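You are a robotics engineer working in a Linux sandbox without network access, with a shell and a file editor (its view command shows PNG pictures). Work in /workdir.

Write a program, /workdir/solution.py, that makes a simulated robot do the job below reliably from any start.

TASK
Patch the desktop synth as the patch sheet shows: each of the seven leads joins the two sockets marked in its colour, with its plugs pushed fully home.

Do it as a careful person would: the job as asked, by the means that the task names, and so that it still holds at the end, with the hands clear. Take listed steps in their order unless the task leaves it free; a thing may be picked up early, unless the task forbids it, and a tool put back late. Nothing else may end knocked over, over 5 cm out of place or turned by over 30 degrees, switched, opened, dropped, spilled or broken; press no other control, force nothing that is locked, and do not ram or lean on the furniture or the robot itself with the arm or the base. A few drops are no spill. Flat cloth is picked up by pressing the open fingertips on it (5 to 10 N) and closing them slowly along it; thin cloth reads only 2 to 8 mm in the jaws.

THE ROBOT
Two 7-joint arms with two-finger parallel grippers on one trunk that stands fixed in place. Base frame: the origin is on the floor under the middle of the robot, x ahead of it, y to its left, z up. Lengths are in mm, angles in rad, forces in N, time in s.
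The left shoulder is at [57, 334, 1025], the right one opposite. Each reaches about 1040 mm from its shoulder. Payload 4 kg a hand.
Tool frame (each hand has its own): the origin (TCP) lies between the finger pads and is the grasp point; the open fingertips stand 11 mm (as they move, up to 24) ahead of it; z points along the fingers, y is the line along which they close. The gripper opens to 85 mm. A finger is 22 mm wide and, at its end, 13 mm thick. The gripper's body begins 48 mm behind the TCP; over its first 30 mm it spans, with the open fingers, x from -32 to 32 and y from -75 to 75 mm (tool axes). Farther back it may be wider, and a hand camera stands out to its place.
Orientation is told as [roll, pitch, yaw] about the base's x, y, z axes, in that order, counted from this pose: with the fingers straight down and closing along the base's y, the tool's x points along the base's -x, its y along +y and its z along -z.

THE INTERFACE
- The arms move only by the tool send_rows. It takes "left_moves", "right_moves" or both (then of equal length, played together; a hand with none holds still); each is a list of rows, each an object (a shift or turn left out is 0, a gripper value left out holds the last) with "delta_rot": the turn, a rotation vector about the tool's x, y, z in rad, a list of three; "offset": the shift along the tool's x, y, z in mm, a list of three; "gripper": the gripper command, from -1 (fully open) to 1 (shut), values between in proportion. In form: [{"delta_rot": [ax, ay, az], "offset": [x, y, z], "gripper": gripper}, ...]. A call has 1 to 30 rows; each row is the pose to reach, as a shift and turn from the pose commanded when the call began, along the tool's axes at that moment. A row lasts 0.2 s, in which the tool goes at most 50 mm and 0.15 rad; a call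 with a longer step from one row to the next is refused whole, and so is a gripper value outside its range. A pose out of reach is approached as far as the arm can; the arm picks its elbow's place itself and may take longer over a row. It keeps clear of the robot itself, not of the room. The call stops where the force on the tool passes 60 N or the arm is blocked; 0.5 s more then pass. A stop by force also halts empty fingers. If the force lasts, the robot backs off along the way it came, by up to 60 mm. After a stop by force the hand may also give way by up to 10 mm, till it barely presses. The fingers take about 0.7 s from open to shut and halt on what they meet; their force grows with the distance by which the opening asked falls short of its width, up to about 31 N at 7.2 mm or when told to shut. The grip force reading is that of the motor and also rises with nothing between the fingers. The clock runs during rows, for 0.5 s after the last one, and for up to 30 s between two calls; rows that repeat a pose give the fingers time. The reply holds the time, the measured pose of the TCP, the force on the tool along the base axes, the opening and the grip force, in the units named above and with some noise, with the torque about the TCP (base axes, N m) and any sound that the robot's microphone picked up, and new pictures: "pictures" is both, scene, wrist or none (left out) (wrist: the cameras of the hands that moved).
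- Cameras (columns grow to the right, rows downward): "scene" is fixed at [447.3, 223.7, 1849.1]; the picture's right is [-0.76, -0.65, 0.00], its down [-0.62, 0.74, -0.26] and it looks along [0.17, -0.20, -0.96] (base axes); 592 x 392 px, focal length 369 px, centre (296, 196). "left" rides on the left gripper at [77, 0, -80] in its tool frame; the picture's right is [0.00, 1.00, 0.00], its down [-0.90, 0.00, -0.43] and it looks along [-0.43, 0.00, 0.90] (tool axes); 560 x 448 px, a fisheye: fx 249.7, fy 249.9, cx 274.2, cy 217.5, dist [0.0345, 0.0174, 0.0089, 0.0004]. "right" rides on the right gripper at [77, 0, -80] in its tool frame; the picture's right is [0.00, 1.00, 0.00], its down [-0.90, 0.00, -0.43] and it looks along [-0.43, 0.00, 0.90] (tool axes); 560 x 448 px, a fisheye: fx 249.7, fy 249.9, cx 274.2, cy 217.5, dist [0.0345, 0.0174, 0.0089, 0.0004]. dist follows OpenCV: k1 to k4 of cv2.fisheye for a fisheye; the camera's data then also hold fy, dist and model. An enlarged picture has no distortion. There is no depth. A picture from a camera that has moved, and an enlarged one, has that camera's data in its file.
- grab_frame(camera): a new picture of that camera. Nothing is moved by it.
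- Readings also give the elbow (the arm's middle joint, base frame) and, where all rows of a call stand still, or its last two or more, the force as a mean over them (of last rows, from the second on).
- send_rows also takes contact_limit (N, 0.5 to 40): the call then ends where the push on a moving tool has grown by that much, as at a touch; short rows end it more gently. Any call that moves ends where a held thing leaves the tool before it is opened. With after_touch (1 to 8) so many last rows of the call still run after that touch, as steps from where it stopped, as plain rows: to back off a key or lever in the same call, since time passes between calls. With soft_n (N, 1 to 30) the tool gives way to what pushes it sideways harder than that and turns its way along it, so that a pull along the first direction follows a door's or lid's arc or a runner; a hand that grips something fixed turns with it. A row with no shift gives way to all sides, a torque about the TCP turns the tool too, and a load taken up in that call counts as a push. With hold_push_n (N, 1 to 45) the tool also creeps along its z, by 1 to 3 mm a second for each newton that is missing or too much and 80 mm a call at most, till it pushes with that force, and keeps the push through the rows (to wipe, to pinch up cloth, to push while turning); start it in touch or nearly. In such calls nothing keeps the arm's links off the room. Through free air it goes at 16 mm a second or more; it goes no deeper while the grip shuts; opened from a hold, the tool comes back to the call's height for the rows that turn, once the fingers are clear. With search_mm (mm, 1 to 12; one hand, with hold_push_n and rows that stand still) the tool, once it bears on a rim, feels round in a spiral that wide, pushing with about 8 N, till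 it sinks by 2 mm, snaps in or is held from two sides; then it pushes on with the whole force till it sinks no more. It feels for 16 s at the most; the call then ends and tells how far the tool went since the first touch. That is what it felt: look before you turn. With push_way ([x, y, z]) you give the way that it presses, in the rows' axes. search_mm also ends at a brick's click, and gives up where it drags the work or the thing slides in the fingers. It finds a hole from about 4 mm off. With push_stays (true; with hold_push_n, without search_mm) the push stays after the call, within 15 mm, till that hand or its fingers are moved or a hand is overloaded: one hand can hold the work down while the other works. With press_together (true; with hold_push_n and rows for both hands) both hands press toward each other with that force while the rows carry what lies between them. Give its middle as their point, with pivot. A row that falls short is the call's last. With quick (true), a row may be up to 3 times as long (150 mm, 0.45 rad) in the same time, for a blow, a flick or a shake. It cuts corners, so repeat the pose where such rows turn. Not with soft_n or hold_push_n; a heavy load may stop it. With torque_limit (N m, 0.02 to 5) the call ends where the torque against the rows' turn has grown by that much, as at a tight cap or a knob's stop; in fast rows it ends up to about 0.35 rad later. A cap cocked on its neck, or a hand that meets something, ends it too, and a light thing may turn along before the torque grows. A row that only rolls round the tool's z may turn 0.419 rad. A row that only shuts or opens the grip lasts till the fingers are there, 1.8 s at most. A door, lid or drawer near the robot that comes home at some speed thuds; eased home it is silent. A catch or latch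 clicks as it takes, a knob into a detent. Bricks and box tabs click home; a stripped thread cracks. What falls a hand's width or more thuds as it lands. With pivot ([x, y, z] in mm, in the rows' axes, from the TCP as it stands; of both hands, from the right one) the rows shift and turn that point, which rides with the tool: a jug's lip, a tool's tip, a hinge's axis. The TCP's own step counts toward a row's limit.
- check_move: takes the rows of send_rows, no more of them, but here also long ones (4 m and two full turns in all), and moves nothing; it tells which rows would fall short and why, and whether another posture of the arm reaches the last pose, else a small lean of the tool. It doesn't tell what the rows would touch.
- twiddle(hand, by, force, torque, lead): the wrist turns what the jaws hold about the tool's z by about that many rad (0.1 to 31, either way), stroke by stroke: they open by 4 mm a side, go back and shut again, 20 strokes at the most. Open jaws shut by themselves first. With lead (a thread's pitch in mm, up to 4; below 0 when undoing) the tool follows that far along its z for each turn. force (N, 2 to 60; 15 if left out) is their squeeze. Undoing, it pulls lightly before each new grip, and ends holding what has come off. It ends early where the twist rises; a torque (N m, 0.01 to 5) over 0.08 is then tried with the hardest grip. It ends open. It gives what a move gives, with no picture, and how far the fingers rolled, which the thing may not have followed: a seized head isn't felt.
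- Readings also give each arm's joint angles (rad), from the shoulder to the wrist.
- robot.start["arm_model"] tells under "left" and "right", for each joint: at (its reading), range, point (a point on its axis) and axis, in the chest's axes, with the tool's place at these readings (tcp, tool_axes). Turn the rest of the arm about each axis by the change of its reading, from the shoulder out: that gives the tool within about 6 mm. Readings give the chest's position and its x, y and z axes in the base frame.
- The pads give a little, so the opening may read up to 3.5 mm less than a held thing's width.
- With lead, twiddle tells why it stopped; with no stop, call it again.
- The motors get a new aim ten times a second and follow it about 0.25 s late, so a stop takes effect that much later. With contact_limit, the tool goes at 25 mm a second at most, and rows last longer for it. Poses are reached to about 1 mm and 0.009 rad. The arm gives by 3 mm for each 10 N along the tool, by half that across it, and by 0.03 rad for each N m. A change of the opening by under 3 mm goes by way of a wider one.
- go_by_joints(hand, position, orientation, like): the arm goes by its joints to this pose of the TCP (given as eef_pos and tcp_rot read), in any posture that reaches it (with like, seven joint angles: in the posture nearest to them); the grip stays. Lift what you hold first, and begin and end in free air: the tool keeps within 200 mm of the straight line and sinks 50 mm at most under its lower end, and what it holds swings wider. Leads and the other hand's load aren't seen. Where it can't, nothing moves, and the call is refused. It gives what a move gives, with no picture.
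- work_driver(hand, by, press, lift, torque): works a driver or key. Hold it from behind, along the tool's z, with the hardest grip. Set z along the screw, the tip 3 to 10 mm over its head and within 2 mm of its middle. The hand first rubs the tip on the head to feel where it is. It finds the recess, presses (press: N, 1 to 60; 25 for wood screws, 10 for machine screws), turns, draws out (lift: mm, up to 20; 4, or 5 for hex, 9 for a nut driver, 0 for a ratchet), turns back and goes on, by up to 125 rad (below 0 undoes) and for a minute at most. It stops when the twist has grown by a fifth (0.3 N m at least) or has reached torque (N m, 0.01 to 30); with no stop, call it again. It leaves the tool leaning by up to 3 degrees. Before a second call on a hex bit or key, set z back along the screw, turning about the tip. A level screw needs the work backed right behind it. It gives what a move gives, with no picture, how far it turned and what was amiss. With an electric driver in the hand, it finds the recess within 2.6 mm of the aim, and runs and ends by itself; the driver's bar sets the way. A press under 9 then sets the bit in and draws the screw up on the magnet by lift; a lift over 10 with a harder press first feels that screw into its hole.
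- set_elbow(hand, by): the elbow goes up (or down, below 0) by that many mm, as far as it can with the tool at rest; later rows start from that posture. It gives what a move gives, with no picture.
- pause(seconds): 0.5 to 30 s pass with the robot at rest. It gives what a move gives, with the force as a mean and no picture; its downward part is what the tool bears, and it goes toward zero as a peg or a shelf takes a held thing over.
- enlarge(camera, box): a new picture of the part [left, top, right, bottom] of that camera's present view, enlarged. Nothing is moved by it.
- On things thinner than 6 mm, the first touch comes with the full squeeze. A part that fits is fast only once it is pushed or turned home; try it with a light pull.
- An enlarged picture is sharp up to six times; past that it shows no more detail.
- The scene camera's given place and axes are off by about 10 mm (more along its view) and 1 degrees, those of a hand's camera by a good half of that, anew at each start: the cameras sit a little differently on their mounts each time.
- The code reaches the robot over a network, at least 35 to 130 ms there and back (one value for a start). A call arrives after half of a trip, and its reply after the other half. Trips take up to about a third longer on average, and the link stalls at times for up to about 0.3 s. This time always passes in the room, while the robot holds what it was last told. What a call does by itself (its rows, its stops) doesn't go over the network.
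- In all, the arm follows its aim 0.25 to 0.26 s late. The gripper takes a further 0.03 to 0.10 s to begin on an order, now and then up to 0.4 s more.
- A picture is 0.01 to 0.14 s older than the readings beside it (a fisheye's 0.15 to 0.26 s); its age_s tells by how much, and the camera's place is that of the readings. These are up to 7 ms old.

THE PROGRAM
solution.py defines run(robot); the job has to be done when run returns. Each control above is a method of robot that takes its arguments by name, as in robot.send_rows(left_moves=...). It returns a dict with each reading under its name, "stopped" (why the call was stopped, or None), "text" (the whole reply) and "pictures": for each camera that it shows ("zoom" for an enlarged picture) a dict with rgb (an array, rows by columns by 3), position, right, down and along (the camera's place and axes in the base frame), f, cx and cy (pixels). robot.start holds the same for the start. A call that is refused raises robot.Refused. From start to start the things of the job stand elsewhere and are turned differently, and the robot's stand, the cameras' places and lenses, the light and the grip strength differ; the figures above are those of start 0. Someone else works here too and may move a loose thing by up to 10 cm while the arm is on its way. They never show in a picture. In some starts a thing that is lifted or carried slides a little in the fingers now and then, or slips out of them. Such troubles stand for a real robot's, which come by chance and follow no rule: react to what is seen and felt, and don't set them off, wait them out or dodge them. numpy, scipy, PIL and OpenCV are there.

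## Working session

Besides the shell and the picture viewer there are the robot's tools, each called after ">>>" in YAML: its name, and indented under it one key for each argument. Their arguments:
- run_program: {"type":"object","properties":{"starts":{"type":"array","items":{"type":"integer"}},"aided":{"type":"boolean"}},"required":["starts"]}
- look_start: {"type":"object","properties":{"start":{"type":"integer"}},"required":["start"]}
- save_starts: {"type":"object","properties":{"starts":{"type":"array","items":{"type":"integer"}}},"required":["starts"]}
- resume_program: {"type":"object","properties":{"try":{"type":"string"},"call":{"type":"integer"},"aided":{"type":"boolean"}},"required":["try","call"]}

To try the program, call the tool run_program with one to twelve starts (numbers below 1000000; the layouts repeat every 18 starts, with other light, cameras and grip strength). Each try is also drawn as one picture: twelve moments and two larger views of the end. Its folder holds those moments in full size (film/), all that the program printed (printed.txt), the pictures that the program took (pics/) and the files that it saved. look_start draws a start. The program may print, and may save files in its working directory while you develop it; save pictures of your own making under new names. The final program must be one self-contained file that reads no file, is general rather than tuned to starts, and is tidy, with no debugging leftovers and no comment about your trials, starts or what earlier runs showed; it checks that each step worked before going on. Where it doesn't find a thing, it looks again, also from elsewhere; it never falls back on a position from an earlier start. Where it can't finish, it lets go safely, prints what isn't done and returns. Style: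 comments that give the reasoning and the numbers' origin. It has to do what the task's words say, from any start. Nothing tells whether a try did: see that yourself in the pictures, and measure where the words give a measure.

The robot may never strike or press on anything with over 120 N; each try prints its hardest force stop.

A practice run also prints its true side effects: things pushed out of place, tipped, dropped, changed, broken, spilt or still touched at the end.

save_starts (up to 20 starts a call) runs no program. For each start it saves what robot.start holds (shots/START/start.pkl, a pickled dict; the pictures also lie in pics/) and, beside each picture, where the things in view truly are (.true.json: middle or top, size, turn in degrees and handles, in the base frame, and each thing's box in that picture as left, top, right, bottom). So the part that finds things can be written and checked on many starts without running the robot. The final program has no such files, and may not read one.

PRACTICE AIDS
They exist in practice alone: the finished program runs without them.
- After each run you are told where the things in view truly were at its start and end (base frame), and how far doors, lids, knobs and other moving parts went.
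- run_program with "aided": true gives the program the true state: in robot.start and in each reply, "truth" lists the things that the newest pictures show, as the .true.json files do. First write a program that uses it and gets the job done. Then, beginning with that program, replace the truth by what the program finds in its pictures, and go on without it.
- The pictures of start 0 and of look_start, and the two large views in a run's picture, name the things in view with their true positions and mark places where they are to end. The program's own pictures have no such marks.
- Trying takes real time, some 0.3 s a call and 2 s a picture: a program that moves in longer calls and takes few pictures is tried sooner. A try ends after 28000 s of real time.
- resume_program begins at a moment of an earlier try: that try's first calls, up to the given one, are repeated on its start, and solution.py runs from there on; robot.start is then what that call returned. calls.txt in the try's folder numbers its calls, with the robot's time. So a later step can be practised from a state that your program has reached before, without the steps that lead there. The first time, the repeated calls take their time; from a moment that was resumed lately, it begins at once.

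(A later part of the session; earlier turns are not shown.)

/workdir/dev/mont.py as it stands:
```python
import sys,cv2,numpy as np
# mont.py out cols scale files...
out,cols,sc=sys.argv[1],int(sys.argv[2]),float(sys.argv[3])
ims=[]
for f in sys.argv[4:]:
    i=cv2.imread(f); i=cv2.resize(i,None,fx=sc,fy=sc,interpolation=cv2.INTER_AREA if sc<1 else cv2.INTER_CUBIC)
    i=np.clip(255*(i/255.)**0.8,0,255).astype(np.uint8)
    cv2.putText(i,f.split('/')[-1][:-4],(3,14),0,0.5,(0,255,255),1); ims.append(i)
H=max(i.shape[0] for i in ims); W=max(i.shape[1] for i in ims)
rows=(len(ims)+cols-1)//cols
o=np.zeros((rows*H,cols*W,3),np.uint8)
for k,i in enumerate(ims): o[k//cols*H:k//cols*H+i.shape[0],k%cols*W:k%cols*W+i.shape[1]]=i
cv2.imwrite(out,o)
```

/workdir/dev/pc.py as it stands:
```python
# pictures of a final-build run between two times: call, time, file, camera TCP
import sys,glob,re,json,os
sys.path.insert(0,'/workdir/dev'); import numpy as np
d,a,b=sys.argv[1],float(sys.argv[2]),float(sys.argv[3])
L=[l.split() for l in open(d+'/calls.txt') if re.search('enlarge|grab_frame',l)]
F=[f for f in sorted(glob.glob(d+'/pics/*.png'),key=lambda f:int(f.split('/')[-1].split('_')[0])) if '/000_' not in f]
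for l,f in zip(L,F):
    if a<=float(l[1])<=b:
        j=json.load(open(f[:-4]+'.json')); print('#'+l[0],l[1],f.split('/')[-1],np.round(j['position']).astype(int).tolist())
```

View /workdir/v/a.png

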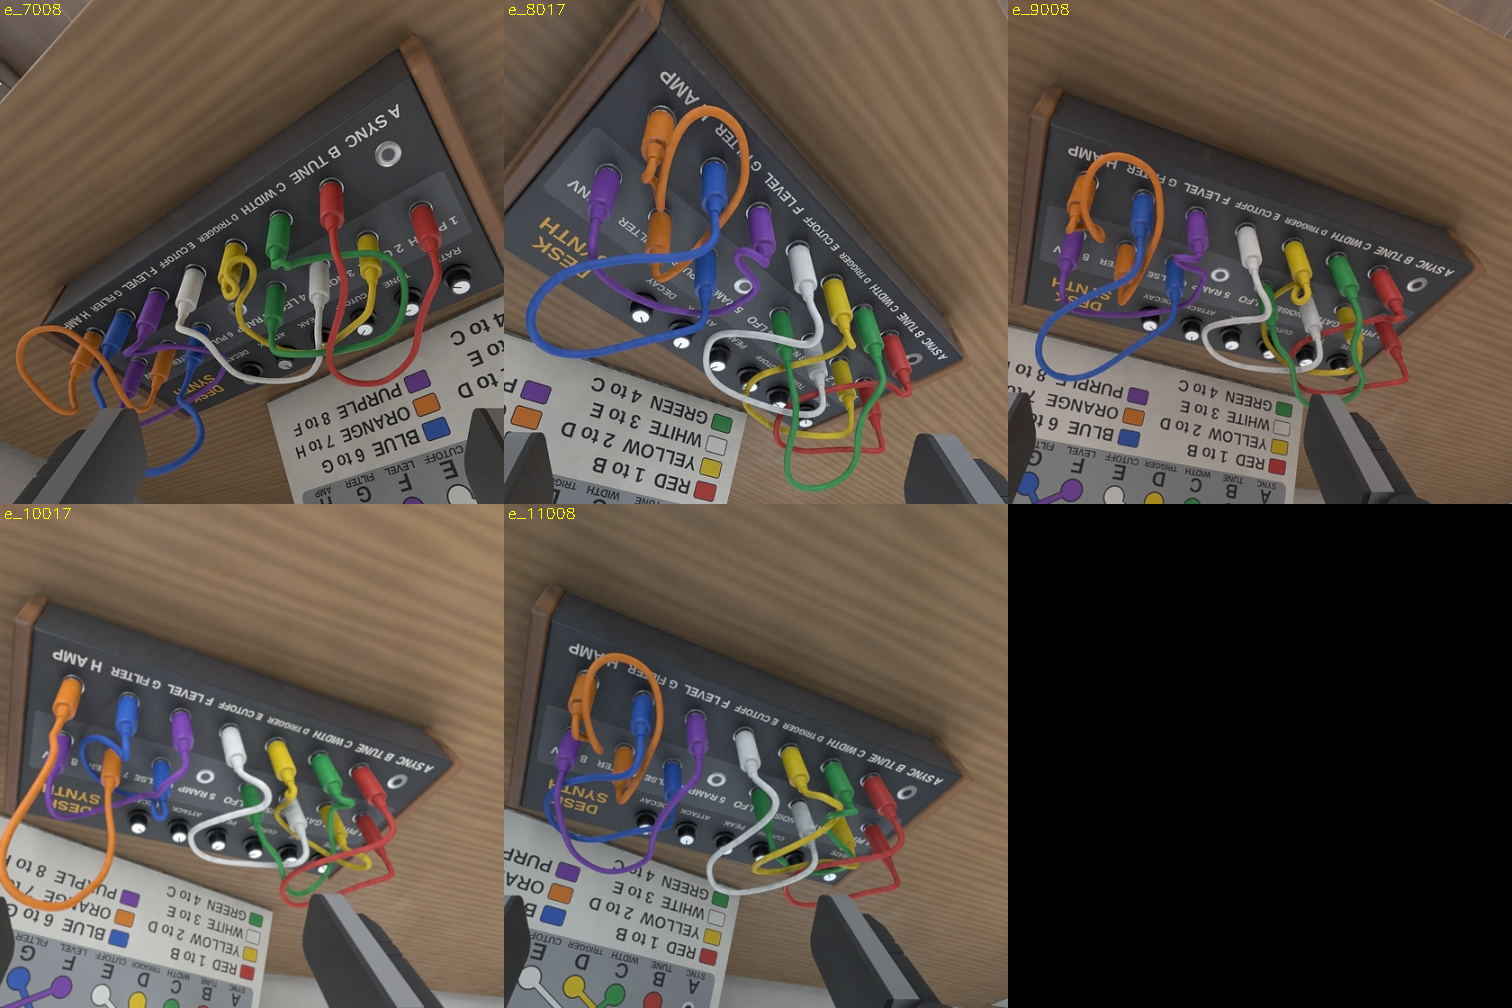

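```bash
cd /workdir; python dev/pc.py runs/024_start11008 200 380; d=runs/024_start11008/pics; python dev/mont.py v/a.png 3 1.0 $d/129_zoom.png $d/150_zoom.png $d/199_zoom.png; cat dev/t38.py; cat dev/p4_plug.py
```

```text
#100 201.7 123_zoom.png [532, 71, 997]
#105 211.9 129_zoom.png [599, -105, 952]
#123 244.6 150_zoom.png [653, 138, 960]
#168 299.9 199_zoom.png [653, 137, 960]
#174 315.2 205_zoom.png [581, -122, 886]
#186 345.7 219_zoom.png [613, 207, 1217]
#188 349.2 221_zoom.png [613, 207, 1217]
#190 354.6 223_zoom.png [477, 135, 1066]
#192 357.3 226_zoom.png [477, 136, 1066]
#195 361.5 229_zoom.png [553, 92, 942]
#197 364.1 231_zoom.png [553, 92, 942]
#201 372.5 235_zoom.png [601, -101, 960]
import glob,re,numpy as np,sys
seqs=[]
for f in sorted(glob.glob('/workdir/runs/02[0-9]_start*/log.txt')):
    cur=None;lead=None
    for l in open(f):
        if l.startswith('LEAD'): lead=l.split()[1]
        if l.startswith('  in hand'):
            cur=dict(f=f.split('/')[3],lead=lead,t=[],hand=l.strip()[8:110]); seqs.append(cur)
        if l.startswith('  entered') and cur:
            a=l.split(); at=eval(l[l.index('['):l.index(']')+1]); cur['t'].append((float(a[1]),float(a[2]),round(30-at[2],1)))
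seqs=[s for s in seqs if s['t']]
from collections import Counter
print(len(seqs),sorted(Counter(len(s['t']) for s in seqs).items()))
by={}
for s in seqs:
    t=s['t']
    if len(t)>1 and t[-1][2]>7: by.setdefault(t[-1][:2],[]).append(t[0][2])
for k,v in sorted(by.items()): print(k,len(v),sorted(v))
for s in seqs:
    if len(s['t'])>4: print(s['f'],s['lead'],s['hand'],[x[2] for x in s['t']])
# --------------------------------------------------------------------------- colours

# Each colour as a line from pale (with a highlight on it) to deep, in log(R/G), log(G/B).
# The desk's wood is the reference that takes a camera's colour cast out.
WOOD = np.array([0.22, 0.26])
TINTS = {"red": ((0.55, 0.03), (1.4, 0.0)), "yellow": ((0.12, 0.70), (0.2, 2.2)),
         "white": ((0.02, 0.02), (-0.04, -0.08)), "green": ((-0.42, 0.34), (-1.2, 0.75)),
         "blue": ((-0.16, -0.38), (-0.7, -0.9)), "orange": ((0.47, 0.56), (0.68, 1.25)),
         "purple": ((0.25, -0.45), (0.65, -1.15)), "wood": ((0.17, 0.20), (0.30, 0.35))}
COLOURS = [name for name in TINTS if name != "wood"]


def chroma(rgb):
    logs = np.log(np.asarray(rgb, np.float32) + 6)
    return logs[..., :2] - logs[..., 1:]


def colour_cast(view, desk_points):
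    tint = chroma(view.sample(view.rgb, desk_points))[view.sees(desk_points)]
    return np.median(tint[tint.min(1) > 0.08], axis=0) - WOOD


def tint_gaps(tint):
    """Distance from each entry of TINTS, stacked along a new first axis."""
    gaps = []
    for pale, deep in np.float32(list(TINTS.values())):
        line = deep - pale
        share = np.clip((tint - pale) @ line / (line @ line), 0, 1)
        gaps.append(np.linalg.norm(tint - pale - share[..., None] * line, axis=-1))
    return np.array(gaps)


def colour_map(view, colour):
    """For each pixel, from 0 to 1: how surely it has this colour."""
    if not view.colours:
        smooth = cv2.GaussianBlur(view.rgb.astype(np.float32), (0, 0), 1.0)
        gaps = tint_gaps(chroma(smooth) - view.mount.cast.astype(np.float32))
        weights = np.exp((gaps.min(0) - gaps) / 0.04)
        view.colours = dict(zip(TINTS, weights / weights.sum(0)))
        # White is a grey that is brighter than the wood around it.
        grey = np.log(smooth.mean(-1) + 12)
        wood = view.colours["wood"] + 1e-4
        around = cv2.blur(grey * wood, (151, 151)) / cv2.blur(wood, (151, 151))
        view.colours["grey"] = view.colours["white"]
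        view.colours["white"] = view.colours["grey"] * np.clip((grey - around + 0.2) / 0.3, 0, 1)
    return view.colours[colour]


# --------------------------------------------------------------------------- plugs

# A plug along its axis, from the shoulder that meets the socket: the pin's tip, and where the
# metal collar, the barrel and the conical strain relief end.
TIP, COLLAR, BARREL, RELIEF = 30.0, -4.0, -36.0, -46.0
MIDDLE = (COLLAR + BARREL) / 2
PIN_RADIUS, BARREL_RADIUS = 3.1, 7.0


class Plug:
    def __init__(self, at, way, score=0.0):
        self.at, self.way, self.score = np.array(at, float), unit(way), score

    def point(self, s):
        return self.at + np.multiply.outer(s, self.way)

    def box(self, margin):
        return np.concatenate([corners(self.point(s), margin, margin, margin) for s in (TIP, RELIEF)])

    def moved(self, R, shift=0.0):
        return Plug(R @ self.at + shift, R @ self.way, self.score)

    def pointed(self, way):
        """The plug turned to this direction about the middle of its barrel."""
        return Plug(self.point(MIDDLE) - MIDDLE * unit(way), way, self.score)


def across(eye, at, way):
    """Unit vectors square to a plug: sideways in the picture, and toward the camera."""
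    side = unit(np.cross(way, eye - at))
    return side, np.cross(side, way)


def plug_pattern(colour):
    """Sample points (along, sideways, toward the camera) with weights: the barrel and the start
    of the cable have the colour; what lies beside them and ahead of the barrel has not."""
    rows = []
    for along, sideways, radius, weight in (
            (np.arange(-34, -5, 4.0), (-5.2, -2, 2, 5.2), BARREL_RADIUS, 0.8),
            ((-40, -44, -49, -54), (-1, 1), 2.5, 0.2),
            (np.arange(-34, -5, 4.0), (-9.5, 9.5), 0, -0.7),
            ((-43, -47, -51), (-6.5, 6.5), 0, -0.35),
            ((4, 8, 12, 18), (-6, 6), 0, -0.35),
            ((36, 39, 42) if colour == "white" else (-2, 8, 12), (-1.5, 1.5), 7 if colour != "white" else 0, -0.3)):
        cells = list(itertools.product(along, sideways))
        rows += [(s, t, np.sqrt(max(radius ** 2 - t * t, 0)) if s < 0 else 0, weight / len(cells))
                 for s, t in cells]
    return np.array(rows)[:, :3], np.array(rows)[:, 3]


def pattern_scores(view, colour, middles, ways):
    """How well plugs with these barrel middles and directions match, up to 1."""
    local, weights = plug_pattern(colour)
    local = local - [MIDDLE, 0, 0]
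    axes = np.stack([ways, *across(view.at, middles, ways)], 1)
    return view.sample(colour_map(view, colour), middles[:, None] + local @ axes) @ weights


def find_plugs(view, colour, origin, normal, ways, allowed=None, depths=(0.0,)):
    """Plugs of one colour, best first. Their barrels are looked for in the plane through `origin`
    (or `depths` off it), pointing one of the `ways`; `allowed` tells which places may hold one."""
    share = colour_map(view, colour)
    scale = view.f[0] / np.linalg.norm(origin - view.at)           # pixels to the mm
    thick = ndimage.distance_transform_edt(cv2.GaussianBlur(share, (0, 0), 0.8 * scale) > 0.45)
    rows, cols = np.nonzero(thick[::2, ::2] > 2.0 * scale)
    thick, rays = thick[2 * rows, 2 * cols], view.rays(2 * np.column_stack([cols, rows]))
    reach = (origin - view.at) @ normal / (rays @ normal)
    places, thick = view.at + rays * reach[:, None], thick * reach / view.f[0]
    keep = (reach > 0) & (thick > 3.4) & (thick < 13)             # wider than a cable, no broad thing
    if allowed is not None:
        keep &= allowed(places)
    places, thick, plugs = places[keep], thick[keep], []
    first, second = np.linalg.svd([normal])[2][1:]
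    for _ in range(60):
        if not len(places):
            break
        seed = places[abs(thick - BARREL_RADIUS).argmin()]
        far = np.linalg.norm(places - seed, axis=1) > 11
        places, thick = places[far], thick[far]
        middle, options = seed, np.array(ways)
        for step, shifts in ((4.0, depths), (1.6, (0.0,)), (0.7, (0.0,))):
            middles = np.array([middle + step * (a * first + b * second) + c * unit(middle - view.at)
                                for a in range(-2, 3) for b in range(-2, 3) for c in shifts])
            scores = pattern_scores(view, colour, np.repeat(middles, len(options), 0),
                                    np.tile(options, (len(middles), 1)))
            off_plane = np.repeat(abs((middles - origin) @ normal), len(options))
            i, j = divmod((scores - 0.001 * off_plane).argmax(), len(options))     # ties go to the plane
            middle, way = middles[i], options[j]
            options = np.array([turn(k * step * 0.015 * normal) @ way for k in range(-2, 3)])
            if scores.max() < 0.2:
                break
        plugs.append(Plug(middle - way * MIDDLE, way, scores.max()))
    best = []
    for plug in sorted(plugs, key=lambda plug: -plug.score):
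        barrel = view.project(plug.point([-32, -20, -8]))[:, None]
        if plug.score > 0.35 and all(np.linalg.norm(barrel - view.project(
                other.point(np.arange(RELIEF, 0, 4))), axis=-1).min() > 8 * scale for other in best):
            best.append(plug)
    return best


def plug_edges(eye, at, way):
    """A plug's edges as seen from `eye`: rows of points, and the direction across each edge."""
    side, toward = across(eye, at, way)
    sight, gap = unit(eye - at), (eye - at) @ toward
    steps, points, normals = np.linspace(0, 1, 7)[:, None], [], []
    for a, b, radius in ((-34, -27, BARREL_RADIUS), (-25, -18, BARREL_RADIUS), (-14, -11, BARREL_RADIUS),
                         (-10, -8, BARREL_RADIUS), (-7, -5, BARREL_RADIUS), (7, 16, PIN_RADIUS),
                         (17, 26, PIN_RADIUS), (-45, -41, 3.25 + 0.55 * steps)):
        lean = np.mean(radius) / max(gap, 20)
        for sign in (-1, 1):
            rim = radius * (sign * np.sqrt(1 - lean ** 2) * side + lean * toward)
            points.append(at + (a + (b - a) * steps) * way + rim)
            normals.append(sign * side)
    along = unit(way - sight * (sight @ way))
    # The barrel's end is told by its outline beside the relief: the far rim if seen from behind.
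    rear = np.sign((eye - at) @ way - BARREL) * toward
    for s, radius, depth, angles in (
            (COLLAR, BARREL_RADIUS, toward, (steps - 0.5) * 1.4),
            (BARREL, BARREL_RADIUS, rear, np.sign(steps - 0.45) * 0.8 + (steps - 0.5) * 0.3),
            (TIP - PIN_RADIUS, PIN_RADIUS, along, (steps - 0.5) * 1.4)):
        points.append(at + s * way + radius * (np.sin(angles) * side + np.cos(angles) * depth))
        normals.append(along)
    return np.array(points), np.array(normals)


def behind_fingers(eye, pose, points):
    """Which points the closed fingers of a hand at `pose` hide or shade, seen from `eye`."""
    p, R = pose
    eye, rays = (eye - p) @ R, (points - eye) @ R + 1e-9
    hidden = False
    for finger in ([[-12, 6.3, -60], [12, 21, 24]], [[-12, -21, -60], [12, -6.3, 24]]):
        shares = np.sort([(corner - eye) / rays for corner in finger], axis=0)
        hidden = hidden | (shares[0].max(-1) < np.minimum(shares[1].min(-1), 1))
    return hidden


def soften(misses):
    return np.sign(misses) * np.sqrt(np.log1p(misses ** 2))


def fit_plug(view, guess, prior, hidden=None):
    """Refine a plug's pose on its edges. `prior(at, way)` gives further misses, each divided by its
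    spread; `hidden(points)` tells what cannot be seen. The score is the share of the edges that fit."""
    first, second = np.linalg.svd([guess.way])[2][1:]
    image = view.rgb.astype(np.float32)

    def pose(x):
        return guess.at + x[:3], unit(guess.way + (x[3] * first + x[4] * second) / 30)

    def edge_misses(x):
        uv = view.project(plug_edges(view.at, *pose(x))[0]).mean(1)
        return np.sum(uv * direction, 1) - wanted

    x = np.zeros(5)
    for reach in (2.2, 1.2, 0.7, 0.5):
        offsets = np.arange(-2 * reach - 0.6, 2 * reach + 0.61, 0.1)
        points, normals = plug_edges(view.at, *pose(x))
        strips = points[:, :, None] + offsets[:, None] * normals[:, None, None]
        profile = view.sample(image, strips.reshape(-1, len(offsets), 3)).reshape(strips.shape).mean(1)
        slope = np.linalg.norm(ndimage.gaussian_filter1d(profile, 2.0, axis=1, order=1, mode="nearest"), axis=-1)
        peak = np.clip((slope * np.exp(-0.5 * (offsets / reach) ** 2)).argmax(1), 3, len(offsets) - 4)
        near = peak[:, None] + np.arange(-3, 4)
        power = np.take_along_axis(slope, near, 1)
        share = power - power.min(1, keepdims=True) + 1e-6
        middle = view.project(points).mean(1)
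        step = view.project(points + normals[:, None]).mean(1) - middle
        direction = step / np.sum(step ** 2, 1, keepdims=True)             # pixels to mm across the edge
        wanted = np.sum(middle * direction, 1) + np.sum(offsets[near] * share, 1) / share.sum(1)
        shown = view.sees(points).all(1) & (True if hidden is None else hidden(points).mean(1) < 0.2)
        weight = np.clip(power.max(1) / 4, 0, 1) * shown
        wide = max(1.5, 5 * reach - 2)     # an edge that is far off is another thing's and counts little
        x = least_squares(lambda x: np.r_[prior(*pose(x)), wide * soften(weight * edge_misses(x) / 0.1 / wide)], x).x
    return Plug(*pose(x), np.sum(np.sqrt(weight) * (abs(edge_misses(x)) < 0.24)) / max(shown.sum(), 7))


def white_way_round(view, plug):
    """A bright pin has the colour of a white cable, so only the edges tell which way such a plug lies."""
    def lying_flat(at, way):
        return np.array([at[2] - plug.at[2], way[2] / 0.02])

    turned = Plug(plug.point(BARREL), -plug.way, plug.score)
    return max(plug, turned, key=lambda guess: fit_plug(view, guess, lying_flat).score)
```

View /workdir/v/a.png

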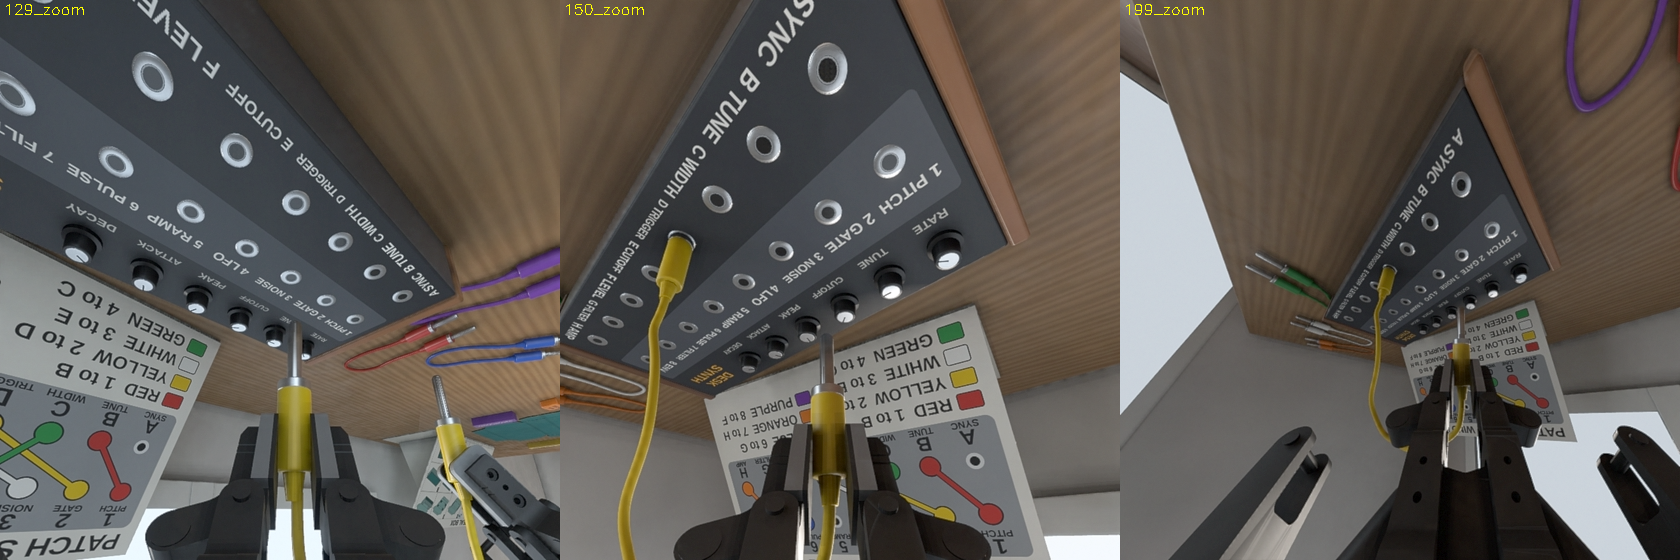

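```bash
cd /workdir; python dev/t38.py | tail -28 | cut -c1-260; cat dev/dbg.py; cat dev/e8.py; cat dev/e13.py
```

```text
603 [(1, 442), (2, 110), (3, 24), (4, 10), (5, 2), (6, 2), (7, 5), (8, 1), (9, 4), (11, 1), (12, 1), (13, 1)]
(-10.0, 0.0) 1 [1.4]
(-7.0, 0.0) 10 [-4.0, -1.5, -1.3, 0.3, 0.5, 0.8, 1.2, 2.2, 2.4, 2.8]
(-4.0, -2.7) 1 [0.1]
(-4.0, 0.0) 110 [-3.9, -3.1, -1.9, -1.3, -1.3, -1.0, -0.9, -0.9, -0.9, -0.8, -0.7, -0.6, -0.6, -0.5, -0.5, -0.5, -0.4, -0.4, -0.3, -0.3, -0.2, -0.1, -0.1, -0.1, -0.1, -0.1, 0.0, 0.1, 0.1, 0.2, 0.2, 0.3, 0.3, 0.3, 0.3, 0.4, 0.4, 0.4, 0.5, 0.5, 0.5, 0.6, 0.6, 0.
(-1.0, -3.0) 5 [-0.4, 1.3, 1.8, 3.0, 4.6]
(-1.0, 2.7) 1 [3.4]
(-1.0, 3.0) 2 [1.7, 2.8]
(2.5, 0.0) 24 [-0.1, 0.3, 0.8, 0.9, 1.6, 1.7, 1.8, 1.9, 1.9, 2.0, 2.1, 2.7, 2.7, 2.7, 2.7, 2.8, 2.8, 2.8, 2.9, 3.2, 3.2, 3.3, 3.6, 4.0]
(5.2, 0.0) 1 [3.1]
(5.5, 0.0) 2 [-2.1, 2.5]
020_start200 orange right [18.1, -0.0, 36.2] 38 -> [([0.184, -0.01, -0.295], 0.55), ([2.1, -5.8, -0.7], 0.9)] [2.5, 2.3, 4.6, 2.3, 12.8]
020_start206 yellow right [16.3, 0.0, 36.0] 38 -> [([0.251, -0.06, -0.153], 0.34), ([3.3, -4.2, -0.6], 0.55)] [3.5, 3.7, 3.7, 3.4, 3.5, 3.2, 3.5, 5.7, 3.3]
020_start211 red right [14.5, 0.0, 36.2] 38 -> [([0.383, -0.042, -0.409], 0.55), ([-1.3, 2.1, -0.1], 0.36)] [1.7, 0.5, 0.5, 0.3, 0.7, 0.4, 2.3, 0.3, 0.3]
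021_start237 blue left [17.4, -0.0, 38.8] 38 -> [([-0.381, 0.004, 0.423], 0.77), ([-0.6, 1.7, 0.4], 0.84)] [-0.4, -0.4, 0.6, -0.5, -0.3, -0.4, 9.6]
021_start240 red right [16.0, 0.0, 36.6] 38 -> [([2.8, -0.0, 0.6], 0.86), ([2.8, -0.2, 0.6], 0.91)] [1.7, 1.5, 1.7, 1.6, 1.6, 11.0]
021_start241 purple right [18.3, 0.0, 38.0] 38 -> [([-0.447, -0.019, 0.877], 0.83), ([-0.285, -0.35, 0.867], 0.83)] [3.4, 1.3, 3.1, 0.8, 1.0, 1.3, 2.3, 0.9, 1.3, 1.3, 1.6, 11.3]
021_start241 green left [19.0, -0.0, 38.7] 38 -> [([-2.1, -0.0, 0.2], 0.72), ([-2.7, 3.2, 0.3], 0.68)] [-2.1, -2.2, 6.4, -2.3, 7.2]
021_start245 red left [16.7, -0.0, 38.8] 38 -> [([2.0, -0.0, 0.5], 0.52), ([2.6, -3.5, 0.5], 0.78)] [4.6, 2.4, 3.9, 2.4, 2.4, 2.5, 11.1]
021_start247 yellow left [19.6, -0.0, 34.9] 45 -> [([0.268, 0.02, -1.14], 0.33), ([-3.5, 1.8, -0.8], 0.49)] [-0.6, -0.6, -0.6, -0.5, -0.4, -0.4, -0.2, -0.2, 0.4]
021_start247 green left [21.3, -0.0, 33.6] 50 -> [([-0.8, -0.0, -2.3], 0.7), ([-0.5, -0.7, -2.3], 0.7)] [1.3, -0.7, -0.5, -0.7, -0.7, -0.5, 10.0]
021_start255 green right [18.5, -0.0, 36.2] 41 -> [([-0.907, -0.106, -0.157], 0.77), ([-0.774, -0.535, -0.159], 0.85)] [2.8, 1.0, 2.1, 1.1, 1.0, 10.1]
021_start265 yellow left [18.4, -0.0, 35.9] 41 -> [([1.6, -0.0, 1.0], 0.67), ([1.9, -0.7, 1.0], 0.67)] [1.4, 1.2, 1.8, 2.6, 1.2, 1.2, 1.3, 10.8]
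022_start271 green left [15.1, -0.0, 37.8] 43 -> [([-1.242, 0.006, -0.79], 0.63), ([-1.08, -0.433, -0.775], 0.69)] T[667, [3.1, -0.3, 5.1, 0.0, 0.3, -0.1, 0.0, 0.1, 0.5, 0.2, 0.4, 0.3, 8.9]
022_start273 white left [20.9, 0.0, 35.0] 44 -> [([0.307, 0.025, 0.724], 0.49), ([-7.4, -2.9, 1.6], 0.64)] T[738, 1, 907] [-5.4, -5.3, -5.2, -4.6, -4.9, -4.9, -4.5, -4.6, -4.5]
022_start285 white left [16.9, -0.0, 37.4] 38 -> [([0.377, -0.024, 0.169], 0.62), ([8.1, -2.8, 0.6], 0.42)] T[673, 39, 80 [3.0, 1.1, 1.3, 1.1, 1.3, 1.1, 10.2]
023_start283 yellow left [17.7, 0.0, 37.2] 36 -> [([-0.1, -0.1, -1.7], 0.93), ([-0.6, -2.1, -1.7], 0.97)] T[723, -167, 912 [1.8, 2.0, 1.9, 2.0, 1.8, 1.9, 11.5]
023_start286 white left [18.1, 0.0, 35.7] 41 -> [([-0.837, 0.02, -0.611], 0.69), ([6.1, -3.2, -0.3], 0.61)] T[738, 113, 9 [0.1, 1.2, -0.4, -0.4, -0.5, -0.4, -0.1, -1.3, -0.3, -0.1, 8.8]


# ======================= dev only =======================
import pickle as _pk, time as _tm, traceback as _tb
np.set_printoptions(suppress=True, linewidth=220, precision=1)
_LOG = open('log.txt', 'w')
def log(*a):
    print(*a, file=_LOG); _LOG.flush()
class Spy:
    def __init__(s, robot):
        s.r = robot; s.start = robot.start; s.Refused = robot.Refused; s.n = 0; s.calls = []; s.truth = []
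    def __getattr__(s, name):
        f = getattr(s.r, name)
        def call(**kw):
            s.n += 1
            try: r = f(**kw)
            except s.Refused as e:
                log('#%d %s REFUSED %s' % (s.n, name, e)); raise
            if 'truth' in r: s.truth = r['truth']
            s.calls.append((s.n, name, kw, {k: v for k, v in r.items() if k != 'pictures'}))
            hs = [h for h in HANDS if h + '_moves' in kw or kw.get('hand') == h]
            opt = {k: v for k, v in kw.items() if not k.endswith('_moves') and k not in ('position', 'orientation', 'like', 'hand')}
            line = '#%d %s t=%s %s' % (s.n, name, r.get('time', ''), opt or '')
            for h in hs:
                if h + '_eef_pos' in r:
                    line += ' | %s %s F%s w%s q%s e%s' % (h[0], r[h + '_eef_pos'], r[h + '_wrist_force'], r[h + '_width'], [round(a, 2) for a in r[h + '_joint angles']], [int(a) for a in r[h + '_elbow']])
            known = ('time', 'left', 'right', 'chest')
            extra = [l for l in r.get('text', '').split('\n') if not l.startswith(known) and name not in ('enlarge', 'grab_frame')]
            if name == 'check_move': extra = [r['text']]
            log(line, *extra)
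            return r
        return call
def P3(v, n=1): return np.round(np.asarray(v, float), n if np.abs(v).max() > 1.5 else 3).tolist()
def truth(b, colour):
    return ' '.join('T%s/%s' % ([int(k) for k in t['centre']], t.get('tilt')) for t in b.robot.truth if t['name'] == colour + ' synth plug')
class Abort(Exception): pass
_log0 = log; _cnt = [0]
def log(*a):
    _log0(*a)
    if a and a[0] == 'TROUBLE':
        _cnt[0] += 1
        if _cnt[0] >= MAXT: raise Abort('too many troubles')
MAXT = 22
_run = run; _survey = Patcher.survey; _b = []
def _s(b):
    _b.append(b); _survey(b)
    log('synth', b.room.synth.round(3).tolist(), round(b.misfit, 2), 'wall', b.room.walls[0], b.patch)
    log('mounts', [(m.error.round(2).tolist(), m.cast.round(3).tolist()) for m in b.mounts.values()])
    log('lying', {c: len(p) for c, p in b.lying.items()})
Patcher.survey = _s
def run(robot):
    global print
    spy = Spy(robot); t0 = _tm.time(); say = print
    print = lambda *a, **k: say(*a, **k) if k else _log0('PRINT', *a) if ' lead: ' not in a[0] else 0
    try: _run(spy)
    except Exception: log(_tb.format_exc())
    b = _b[0]
    log('END', b.proud, b.open_leads(), 'REAL', round(_tm.time() - t0), 'sim', b.state['time'])
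    spy.enlarge(camera='scene', box=[150, 60, 450, 300])
    _pk.dump(spy.calls, open('calls.pkl', 'wb'))
    say('open', b.open_leads(), 'troubles', _cnt[0], 'sim', b.state['time'])
# drop tests on the first four leads (dev only); goes before e8.py
FAULTS = ['taker', 'lane2', 'over_wait', 'lane']
_F = {'n': -1, 'done': set(), 'takes': 0, 'leads': []}
def inject(b, point, h):
    if FAULTS[_F['n']] == point and _F['n'] not in _F['done']:
        _F['done'].add(_F['n']); log('INJECT', point, h)
        b.note(b.robot.send_rows(**{h + '_moves': [{'gripper': 0.2}] * 4 + [{'gripper': 1}] * 4}))
def wrap(name, before=None, after=None):
    f = getattr(Patcher, name)
    def g(self, *a):
        if before: before(self, *a)
        r = f(self, *a)
        if after: after(self, *a)
        return r
    setattr(Patcher, name, g)
def _lead(b, colour):
    if colour not in _F['leads']: _F['leads'].append(colour)
    _F['n'] = _F['leads'].index(colour); _F['takes'] = 0
def _took(b, h, *a):
    _F['takes'] += 1
    if _F['takes'] == 2: inject(b, 'taker', OTHER[h])
def _ins(b, h, *a):
    if len(b.held) == 2: inject(b, 'over_wait', OTHER[h])
wrap('patch_lead', _lead)
wrap('watch_hanging', lambda b, h, *a: inject(b, 'lane2' if _F['takes'] else 'lane', OTHER[h]))
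wrap('take', after=_took)
wrap('insert', _ins)
_order = Patcher.lead_order
def _lo(b):
    _F['order'] = _order(b)[:4]; return _F['order']
Patcher.lead_order = _lo
Patcher.open_leads = lambda b: [c for c in _F.get('order', COLOURS) if not b.is_patched(c)]
```

```bash
cd /workdir; python dev/pc.py runs/024_start12019 380 800 | head -50; ls runs/024_start12019/film; ls -d runs/*start* | awk -F start '{ if ($2%18==13) print }'
```

```text
#189 381.5 225_zoom.png [610, -206, 1130]
#191 384.0 227_zoom.png [610, -206, 1130]
#193 386.6 229_zoom.png [504, -104, 1080]
#196 391.2 232_zoom.png [552, -45, 966]
#200 401.5 237_zoom.png [601, -17, 961]
#222 440.6 261_zoom.png [662, -214, 960]
#242 474.3 282_zoom.png [575, -218, 1058]
#245 479.0 285_zoom.png [658, -469, 1035]
#249 485.3 289_zoom.png [651, -443, 966]
#261 513.1 302_zoom.png [610, 207, 1129]
#263 516.5 304_zoom.png [610, 207, 1129]
#265 520.1 307_zoom.png [503, 155, 1050]
#267 525.2 309_zoom.png [549, 96, 943]
#274 549.3 317_zoom.png [609, -207, 1130]
#276 552.0 319_zoom.png [609, -207, 1130]
#278 554.8 321_zoom.png [474, -138, 1064]
#280 558.4 323_zoom.png [525, -65, 998]
#284 570.2 327_zoom.png [645, -15, 952]
#305 609.6 350_zoom.png [617, -251, 965]
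#362 688.8 409_zoom.png [637, -231, 849]
#373 710.0 420_zoom.png [589, -243, 1058]
#378 724.7 426_zoom.png [641, 3, 913]
#386 743.8 434_zoom.png [574, -218, 1059]
#391 757.2 440_zoom.png [624, 0, 885]
00_0s.png
01_62s.png
02_146s.png
03_240s.png
04_372s.png
05_715s.png
06_887s.png
07_1217s.png
08_1499s.png
09_1848s.png
10_2527s.png
11_2777s.png
runs/004_start13
runs/018_start193
runs/020_start211
runs/021_start229
runs/021_start247
runs/021_start265
runs/022_start283
runs/023_start283
runs/024_start12019
```

```bash
cd /workdir; d=runs/024_start12019/pics; python dev/mont.py v/a.png 3 1.0 $d/327_zoom.png $d/350_zoom.png $d/409_zoom.png $d/420_zoom.png $d/426_zoom.png runs/024_start12019/film/05_715s.png; sed -n 305,362p runs/024_start12019/calls.txt | awk '{printf "%s:%s ", $1,$2}'
```

```text
305:609.6 306:613.9 307:614.8 308:615.6 309:617.7 310:618.6 311:619.5 312:621.4 313:622.2 314:623.0 315:625.1 316:625.9 317:626.8 318:628.7 319:629.6 320:630.6 321:631.5 322:633.6 323:634.5 324:635.3 325:637.3 326:638.1 327:638.9 328:640.9 329:641.7 330:642.6 331:644.8 332:645.6 333:646.6 334:647.5 335:649.7 336:650.5 337:651.4 338:653.5 339:654.6 340:655.4 341:657.7 342:658.8 343:659.6 344:662.3 345:663.4 346:664.2 347:666.6 348:667.6 349:668.6 350:669.7 351:670.7 352:671.8 353:672.8 354:673.9 355:676.1 356:678.3 357:680.5 358:682.8 359:685.0 360:686.3 361:688.6 362:688.8 
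```

View /workdir/v/a.png

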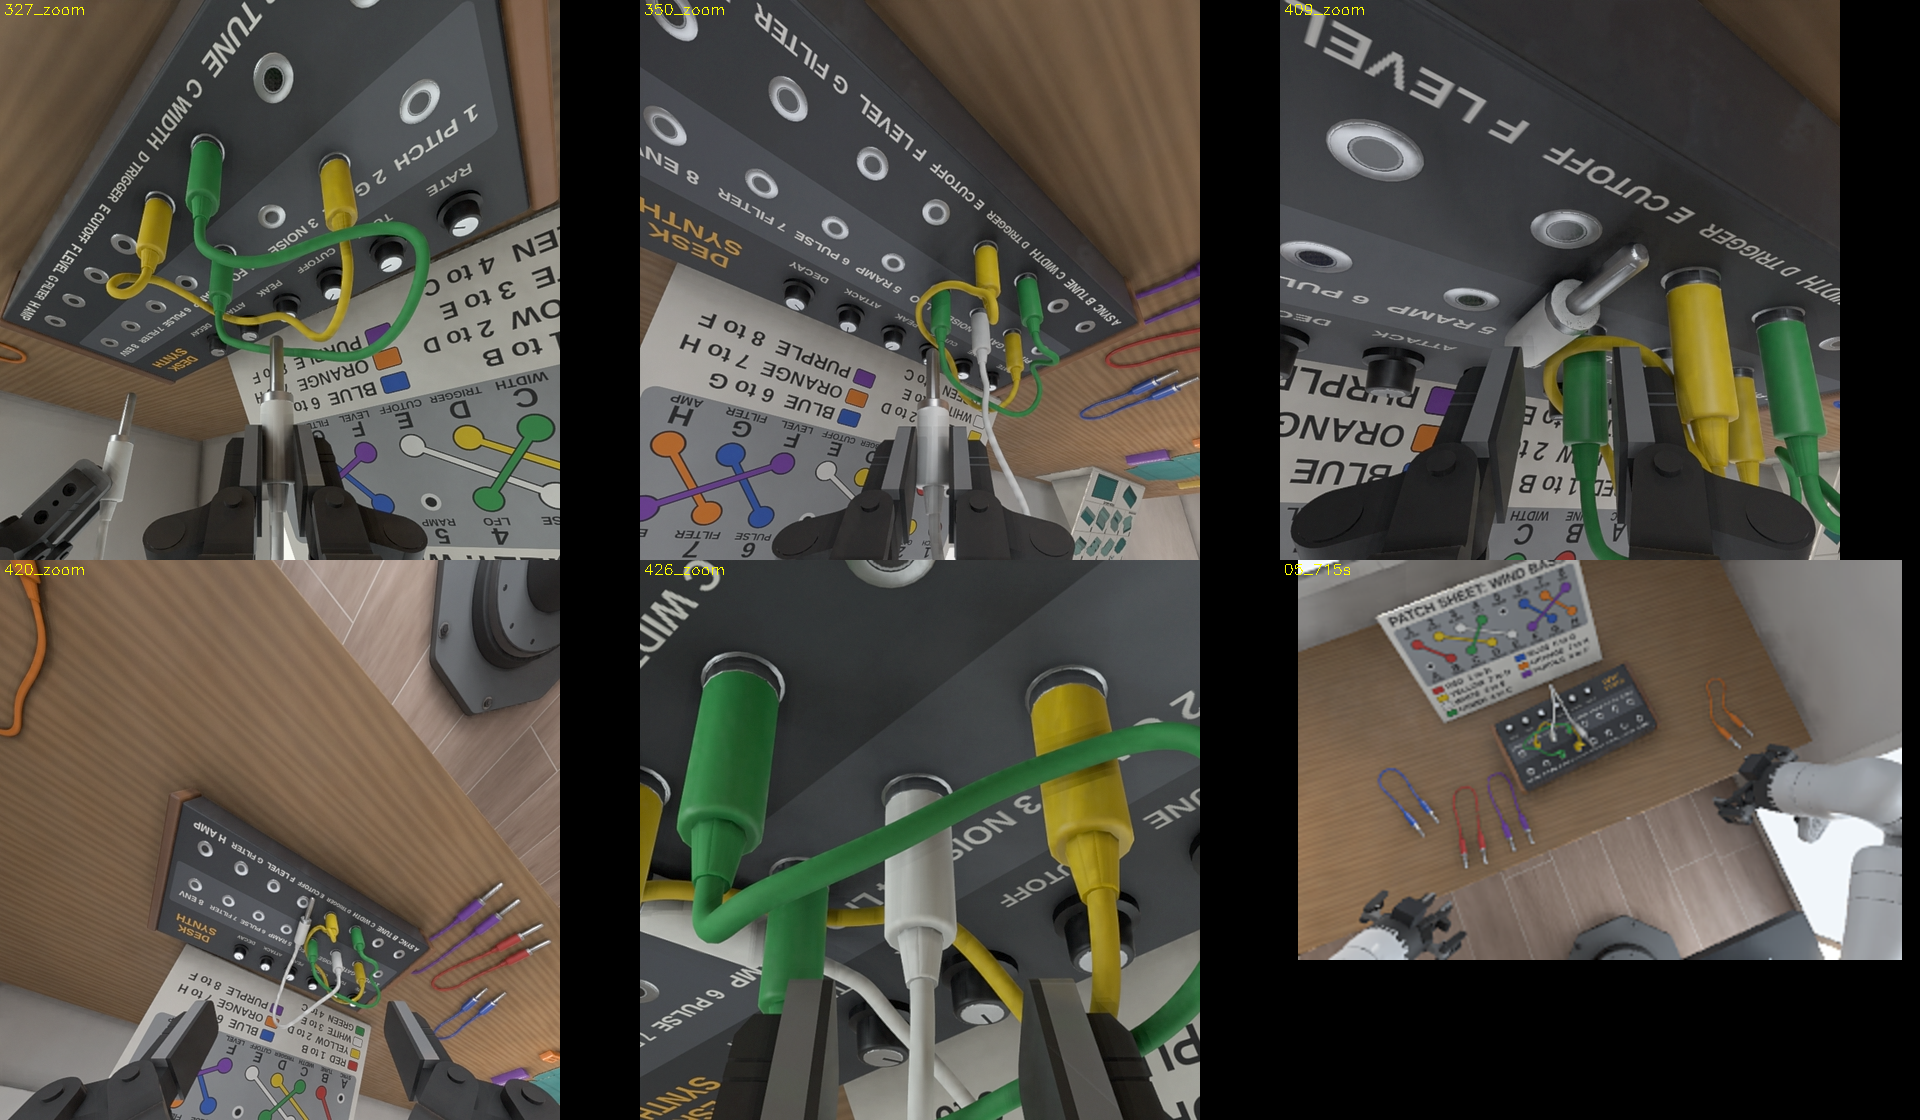

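```bash
cd /workdir; sed -n 1,95p dev/p3_view.py; grep -l "in hand" dev/t*.py; cat dev/pl.py; grep -n -A22 "in hand" runs/021_start241/log.txt | sed -n 1,40p | cut -c1-220
```

```text
# --------------------------------------------------------------------------- pictures

# A hand camera's nominal place and axes (columns: right, down, along) in the tool frame.
CAMERA_AT = np.array([77.0, 0.0, -80.0])
CAMERA_AXES = np.array([[0, -0.9024, -0.4309], [1, 0, 0], [0, -0.4309, 0.9024]])


class Mount:
    """What has been learnt about one camera: how it really sits, and its colour cast."""

    def __init__(self):
        self.error = np.zeros(6)           # shift (mm) and turn (1/100 rad) in the camera's axes
        self.cast = np.zeros(2)            # what a grey thing reads in `chroma`


class View:
    """One picture with its camera; pixel middles are at whole numbers."""

    def __init__(self, data, mount):
        self.rgb, self.mount, self.colours = data["rgb"], mount, {}
        self.given_at = np.asarray(data["position"], float)
        self.given_axes = Rotation.from_matrix(
            np.column_stack([data["right"], data["down"], data["along"]])).as_matrix()
        self.f = np.array([data["f"], data.get("fy", data["f"])])
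        self.centre = np.array([data["cx"], data["cy"]]) - 0.5
        self.dist = data.get("dist")
        self.update()

    def update(self):
        self.at = self.given_at + self.given_axes @ self.mount.error[:3]
        self.axes = self.given_axes @ turn(self.mount.error[3:] / 100)

    def tool_pose(self):
        R = self.given_axes @ Rotation.from_matrix(CAMERA_AXES).as_matrix().T
        return self.given_at - R @ CAMERA_AT, R

    def project(self, P):
        d = (np.asarray(P, float) - self.at) @ self.axes
        if self.dist is None:
            return self.centre + self.f * d[..., :2] / np.maximum(d[..., 2:], 1e-3)
        angle = np.arctan2(np.hypot(d[..., :1], d[..., 1:2]), d[..., 2:])
        bent = angle * (1 + sum(k * angle ** (2 * i + 2) for i, k in enumerate(self.dist)))
        return self.centre + self.f * bent * unit(d[..., :2])

    def rays(self, uv):
        """Lines of sight of an enlarged (undistorted) picture."""
        xy = (np.asarray(uv, float) - self.centre) / self.f
        return unit(np.concatenate([xy, np.ones_like(xy[..., :1])], -1)) @ self.axes.T

    def on_level(self, uv, z):
        d = self.rays(uv)
        return self.at + d * (z - self.at[2]) / d[..., 2:]

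    def sees(self, P, border=2):
        uv = self.project(P)
        return np.all((uv > border) & (uv < np.array(self.rgb.shape[1::-1]) - 1 - border), -1)

    def sample(self, image, P):
        """Values of `image` (laid out like the picture) at a 2-D array of points."""
        uv = np.clip(self.project(P), -10, 1e4).astype(np.float32)
        return cv2.remap(image, uv[..., 0], uv[..., 1], cv2.INTER_LINEAR)

    def log_grey(self):
        return np.log(self.rgb.astype(np.float32).mean(-1) + 12)


def level_grid(x0, x1, y0, y1, z, step):
    x, y = np.meshgrid(np.arange(x0, x1, step), np.arange(y0, y1, step), indexing="ij")
    return np.stack([x, y, np.full_like(x, z, dtype=float)], -1)


def camera_pose(target, distance, R, above=0.0):
    """TCP from which the camera has `target` that far away, `above` rad over its axis."""
    sight = R @ CAMERA_AXES @ [0, -np.sin(above), np.cos(above)]
    return np.asarray(target, float) - distance * sight - R @ CAMERA_AT


# --------------------------------------------------------------------------- the sockets

def find_sockets(view, z, region, scales, seated, known=None):
    """Best match of the 2 x 8 grid of bright rings, with the plugs that are `seated` in it: (score from
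    0 to 1, the synth's pose, the 16 places). Another place than the `known` one has to match clearly better."""
    points = level_grid(*region, z, 1.0)
    grey = view.sample(view.log_grey(), points)
    radius = np.hypot(*np.mgrid[-11:12, -11:12])
    ring = np.clip(np.minimum(radius - 3.2, 8.6 - radius), 0, 1).astype(np.float32)
    match = cv2.matchTemplate(np.pad(grey, 11, mode="edge"), ring, cv2.TM_CCOEFF_NORMED)
    match = np.clip(np.nan_to_num(match), 0, 1) ** 2 * view.sees(points, 8)
    # With one end hidden, a grid that is a column off has as many rings; but it reaches onto the wood.
    brown = cv2.blur(view.sample(sum(colour_map(view, name) for name in ("wood", "orange", "red")), points), (15, 15))
    maps = {None: cv2.GaussianBlur(cv2.dilate(match, np.ones((3, 3))), (0, 0), 1.0) - 0.6 * brown}
    for colour in set(seated.values()):    # a plug's colour begins just over the ring and reaches up from it
        below, foot, top = (cv2.blur(view.sample(colour_map(view, colour), points + height * UP), (7, 7))
                            for height in (-6, 2, 28))
        maps[colour] = 0.7 * (1 - below) * foot * top
dev/t23.py
dev/t38.py
# list pictures of a run with their call numbers
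import sys,glob,re
d=sys.argv[1]; L=[l for l in open(d+'/log.txt') if re.match(r'#\d+ (enlarge|grab_frame)',l)]
F=[f for f in sorted(glob.glob(d+'/pics/*.png'),key=lambda f:int(f.split('/')[-1].split('_')[0])) if '/000_' not in f]
print(' '.join('%s=%s(%s)'%(l.split()[0],f.split('/')[-1].split('_')[0],re.search(r"'camera': '(.)",l).group(1)) for l,f in zip(L,F)))
167:  in hand right [17.3, 0.0, 37.5] 41 -> [([-0.431, -0.034, 1.141], 0.64), ([0.7, -2.9, 1.0], 0.85)] 
168-#86 send_rows t=207.0 {'contact_limit': 8} | r [666.7, 66.7, 868.5] F[-0.1, -0.5, -1.0] w14.2 q[0.83, 0.84, 0.55, 1.55, -1.51, 0.51, -1.69] e[276, -102, 1303]
169-#87 send_rows t=207.9  | r [665.4, 67.5, 870.4] F[0.1, 0.2, 1.0] w14.2 q[0.83, 0.84, 0.56, 1.55, -1.48, 0.52, -1.71] e[277, -103, 1302]
170-#88 send_rows t=210.1 {'contact_limit': 7} | r [666.2, 68.6, 853.7] F[1.8, 1.6, 2.0] w14.2 q[0.81, 0.87, 0.52, 1.56, -1.56, 0.5, -1.62] e[287, -103, 1293]
171-  entered -1 0 [0.4, 1.1, 18.9] [1.8, 1.6, 2.0]
172-#89 send_rows t=211.1  | r [666.2, 68.6, 851.6] F[0.5, 0.6, 4.5] w14.2 q[0.81, 0.87, 0.52, 1.56, -1.56, 0.5, -1.62] e[287, -99, 1292]
173-   step [666.2, 68.6, 851.6] [0.5, 0.6, 4.5] 
174-#90 send_rows t=212.1  | r [666.8, 68.7, 846.5] F[-0.5, 0.9, 2.6] w14.2 q[0.81, 0.88, 0.52, 1.55, -1.57, 0.49, -1.62] e[290, -97, 1290]
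175-   step [666.8, 68.7, 846.5] [-0.5, 0.9, 2.6] 
176-#91 send_rows t=213.1  | r [666.4, 68.8, 845.8] F[-1.5, -0.5, 6.1] w14.2 q[0.81, 0.88, 0.51, 1.55, -1.57, 0.49, -1.61] e[290, -98, 1291]
177-   step [666.4, 68.8, 845.8] [-1.5, -0.5, 6.1] 
178-#92 send_rows t=214.1  | r [666.5, 68.9, 844.5] F[-0.9, -0.6, 8.8] w14.2 q[0.8, 0.88, 0.51, 1.56, -1.59, 0.49, -1.59] e[290, -100, 1290]
179-   step [666.5, 68.9, 844.5] [-0.9, -0.6, 8.8] 
180-#93 send_rows t=215.1  | r [666.7, 69.0, 843.2] F[-1.4, -0.8, 12.9] w14.2 q[0.8, 0.88, 0.5, 1.56, -1.6, 0.48, -1.57] e[291, -100, 1292]
181-   step [666.7, 69.0, 843.2] [-1.4, -0.8, 12.9] 
182-#94 send_rows t=216.1  | r [666.6, 69.2, 836.8] F[0.2, -0.7, 8.7] w14.2 q[0.8, 0.89, 0.49, 1.57, -1.64, 0.48, -1.54] e[294, -98, 1285]
183-   step [666.6, 69.2, 836.8] [0.2, -0.7, 8.7] 
184-#95 send_rows t=217.1  | r [666.8, 69.0, 834.7] F[1.3, 0.4, 9.6] w14.2 q[0.79, 0.9, 0.49, 1.57, -1.66, 0.48, -1.52] e[296, -97, 1286]
185-   step [666.8, 69.0, 834.7] [1.3, 0.4, 9.6] 
186-#96 send_rows t=218.1  | r [666.7, 69.0, 833.2] F[2.3, 1.7, 12.5] w14.2 q[0.79, 0.9, 0.48, 1.57, -1.68, 0.47, -1.5] e[296, -102, 1286] heard: snap
187-   step [666.7, 69.0, 833.2] [2.3, 1.7, 12.5] 
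188-#97 send_rows t=219.1  | r [667.0, 69.2, 833.1] F[-3.5, -1.5, 16.4] w14.2 q[0.79, 0.9, 0.48, 1.57, -1.67, 0.47, -1.5] e[296, -102, 1286]
189-   step [667.0, 69.2, 833.1] [-3.5, -1.5, 16.4] 
--
199:  in hand left [18.3, 0.0, 39.5] 38 -> [([-1.07, -0.015, 0.416], 0.66), ([-1.6, -5.2, 0.2], 0.76)] 
200-#105 send_rows t=240.7 {'contact_limit': 8} | l [719.0, 160.4, 870.3] F[0.4, 0.4, -0.3] w13.8 q[-0.03, 0.78, -0.17, 1.52, -0.75, 0.45, -1.79] e[355, 346, 1326]
201-#106 send_rows t=241.5  | l [717.7, 160.9, 872.0] F[0.4, 0.9, -0.1] w13.8 q[-0.04, 0.78, -0.17, 1.53, -0.75, 0.45, -1.79] e[355, 343, 1321]
202-#107 send_rows t=243.7 {'contact_limit': 7} | l [718.0, 160.5, 855.9] F[-1.4, 0.5, 3.1] w13.8 q[-0.05, 0.81, -0.2, 1.54, -0.77, 0.41, -1.76] e[363, 349, 1315]
203-  entered -1 0 [-0.1, 0.3, 20.1] [-1.4, 0.5, 3.1]
204-#108 send_rows t=244.7  | l [718.2, 160.4, 852.3] F[-0.9, 0.7, 4.1] w13.8 q[-0.06, 0.82, -0.21, 1.54, -0.77, 0.4, -1.74] e[363, 353, 1313]
205-   step [718.2, 160.4, 852.3] [-0.9, 0.7, 4.1] 
206-#109 send_rows t=245.7  | l [718.0, 160.8, 849.6] F[-0.3, -0.9, 5.2] w13.8 q[-0.07, 0.82, -0.22, 1.54, -0.78, 0.39, -1.73] e[367, 357, 1312]
207-   step [718.0, 160.8, 849.6] [-0.3, -0.9, 5.2] 
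208-#110 send_rows t=246.7  | l [717.8, 160.9, 848.4] F[-1.7, -0.4, 8.5] w13.8 q[-0.07, 0.83, -0.23, 1.55, -0.78, 0.38, -1.72] e[365, 359, 1312]
209-   step [717.8, 160.9, 848.4] [-1.7, -0.4, 8.5] 
210-#111 send_rows t=247.7  | l [717.7, 160.9, 847.3] F[-2.3, 1.4, 11.4] w13.8 q[-0.08, 0.83, -0.24, 1.55, -0.79, 0.37, -1.71] e[368, 360, 1312]
211-   step [717.7, 160.9, 847.3] [-2.3, 1.4, 11.4] 
212-#112 send_rows t=248.7  | l [717.2, 161.1, 842.1] F[1.4, 0.2, 9.6] w13.8 q[-0.09, 0.84, -0.26, 1.56, -0.79, 0.34, -1.69] e[369, 364, 1309]
213-   step [717.2, 161.1, 842.1] [1.4, 0.2, 9.6] 
214-#113 send_rows t=249.7  | l [717.4, 161.3, 837.9] F[-0.1, 0.1, 9.1] w13.8 q[-0.09, 0.85, -0.26, 1.56, -0.8, 0.34, -1.68] e[373, 366, 1305] heard: snap
```

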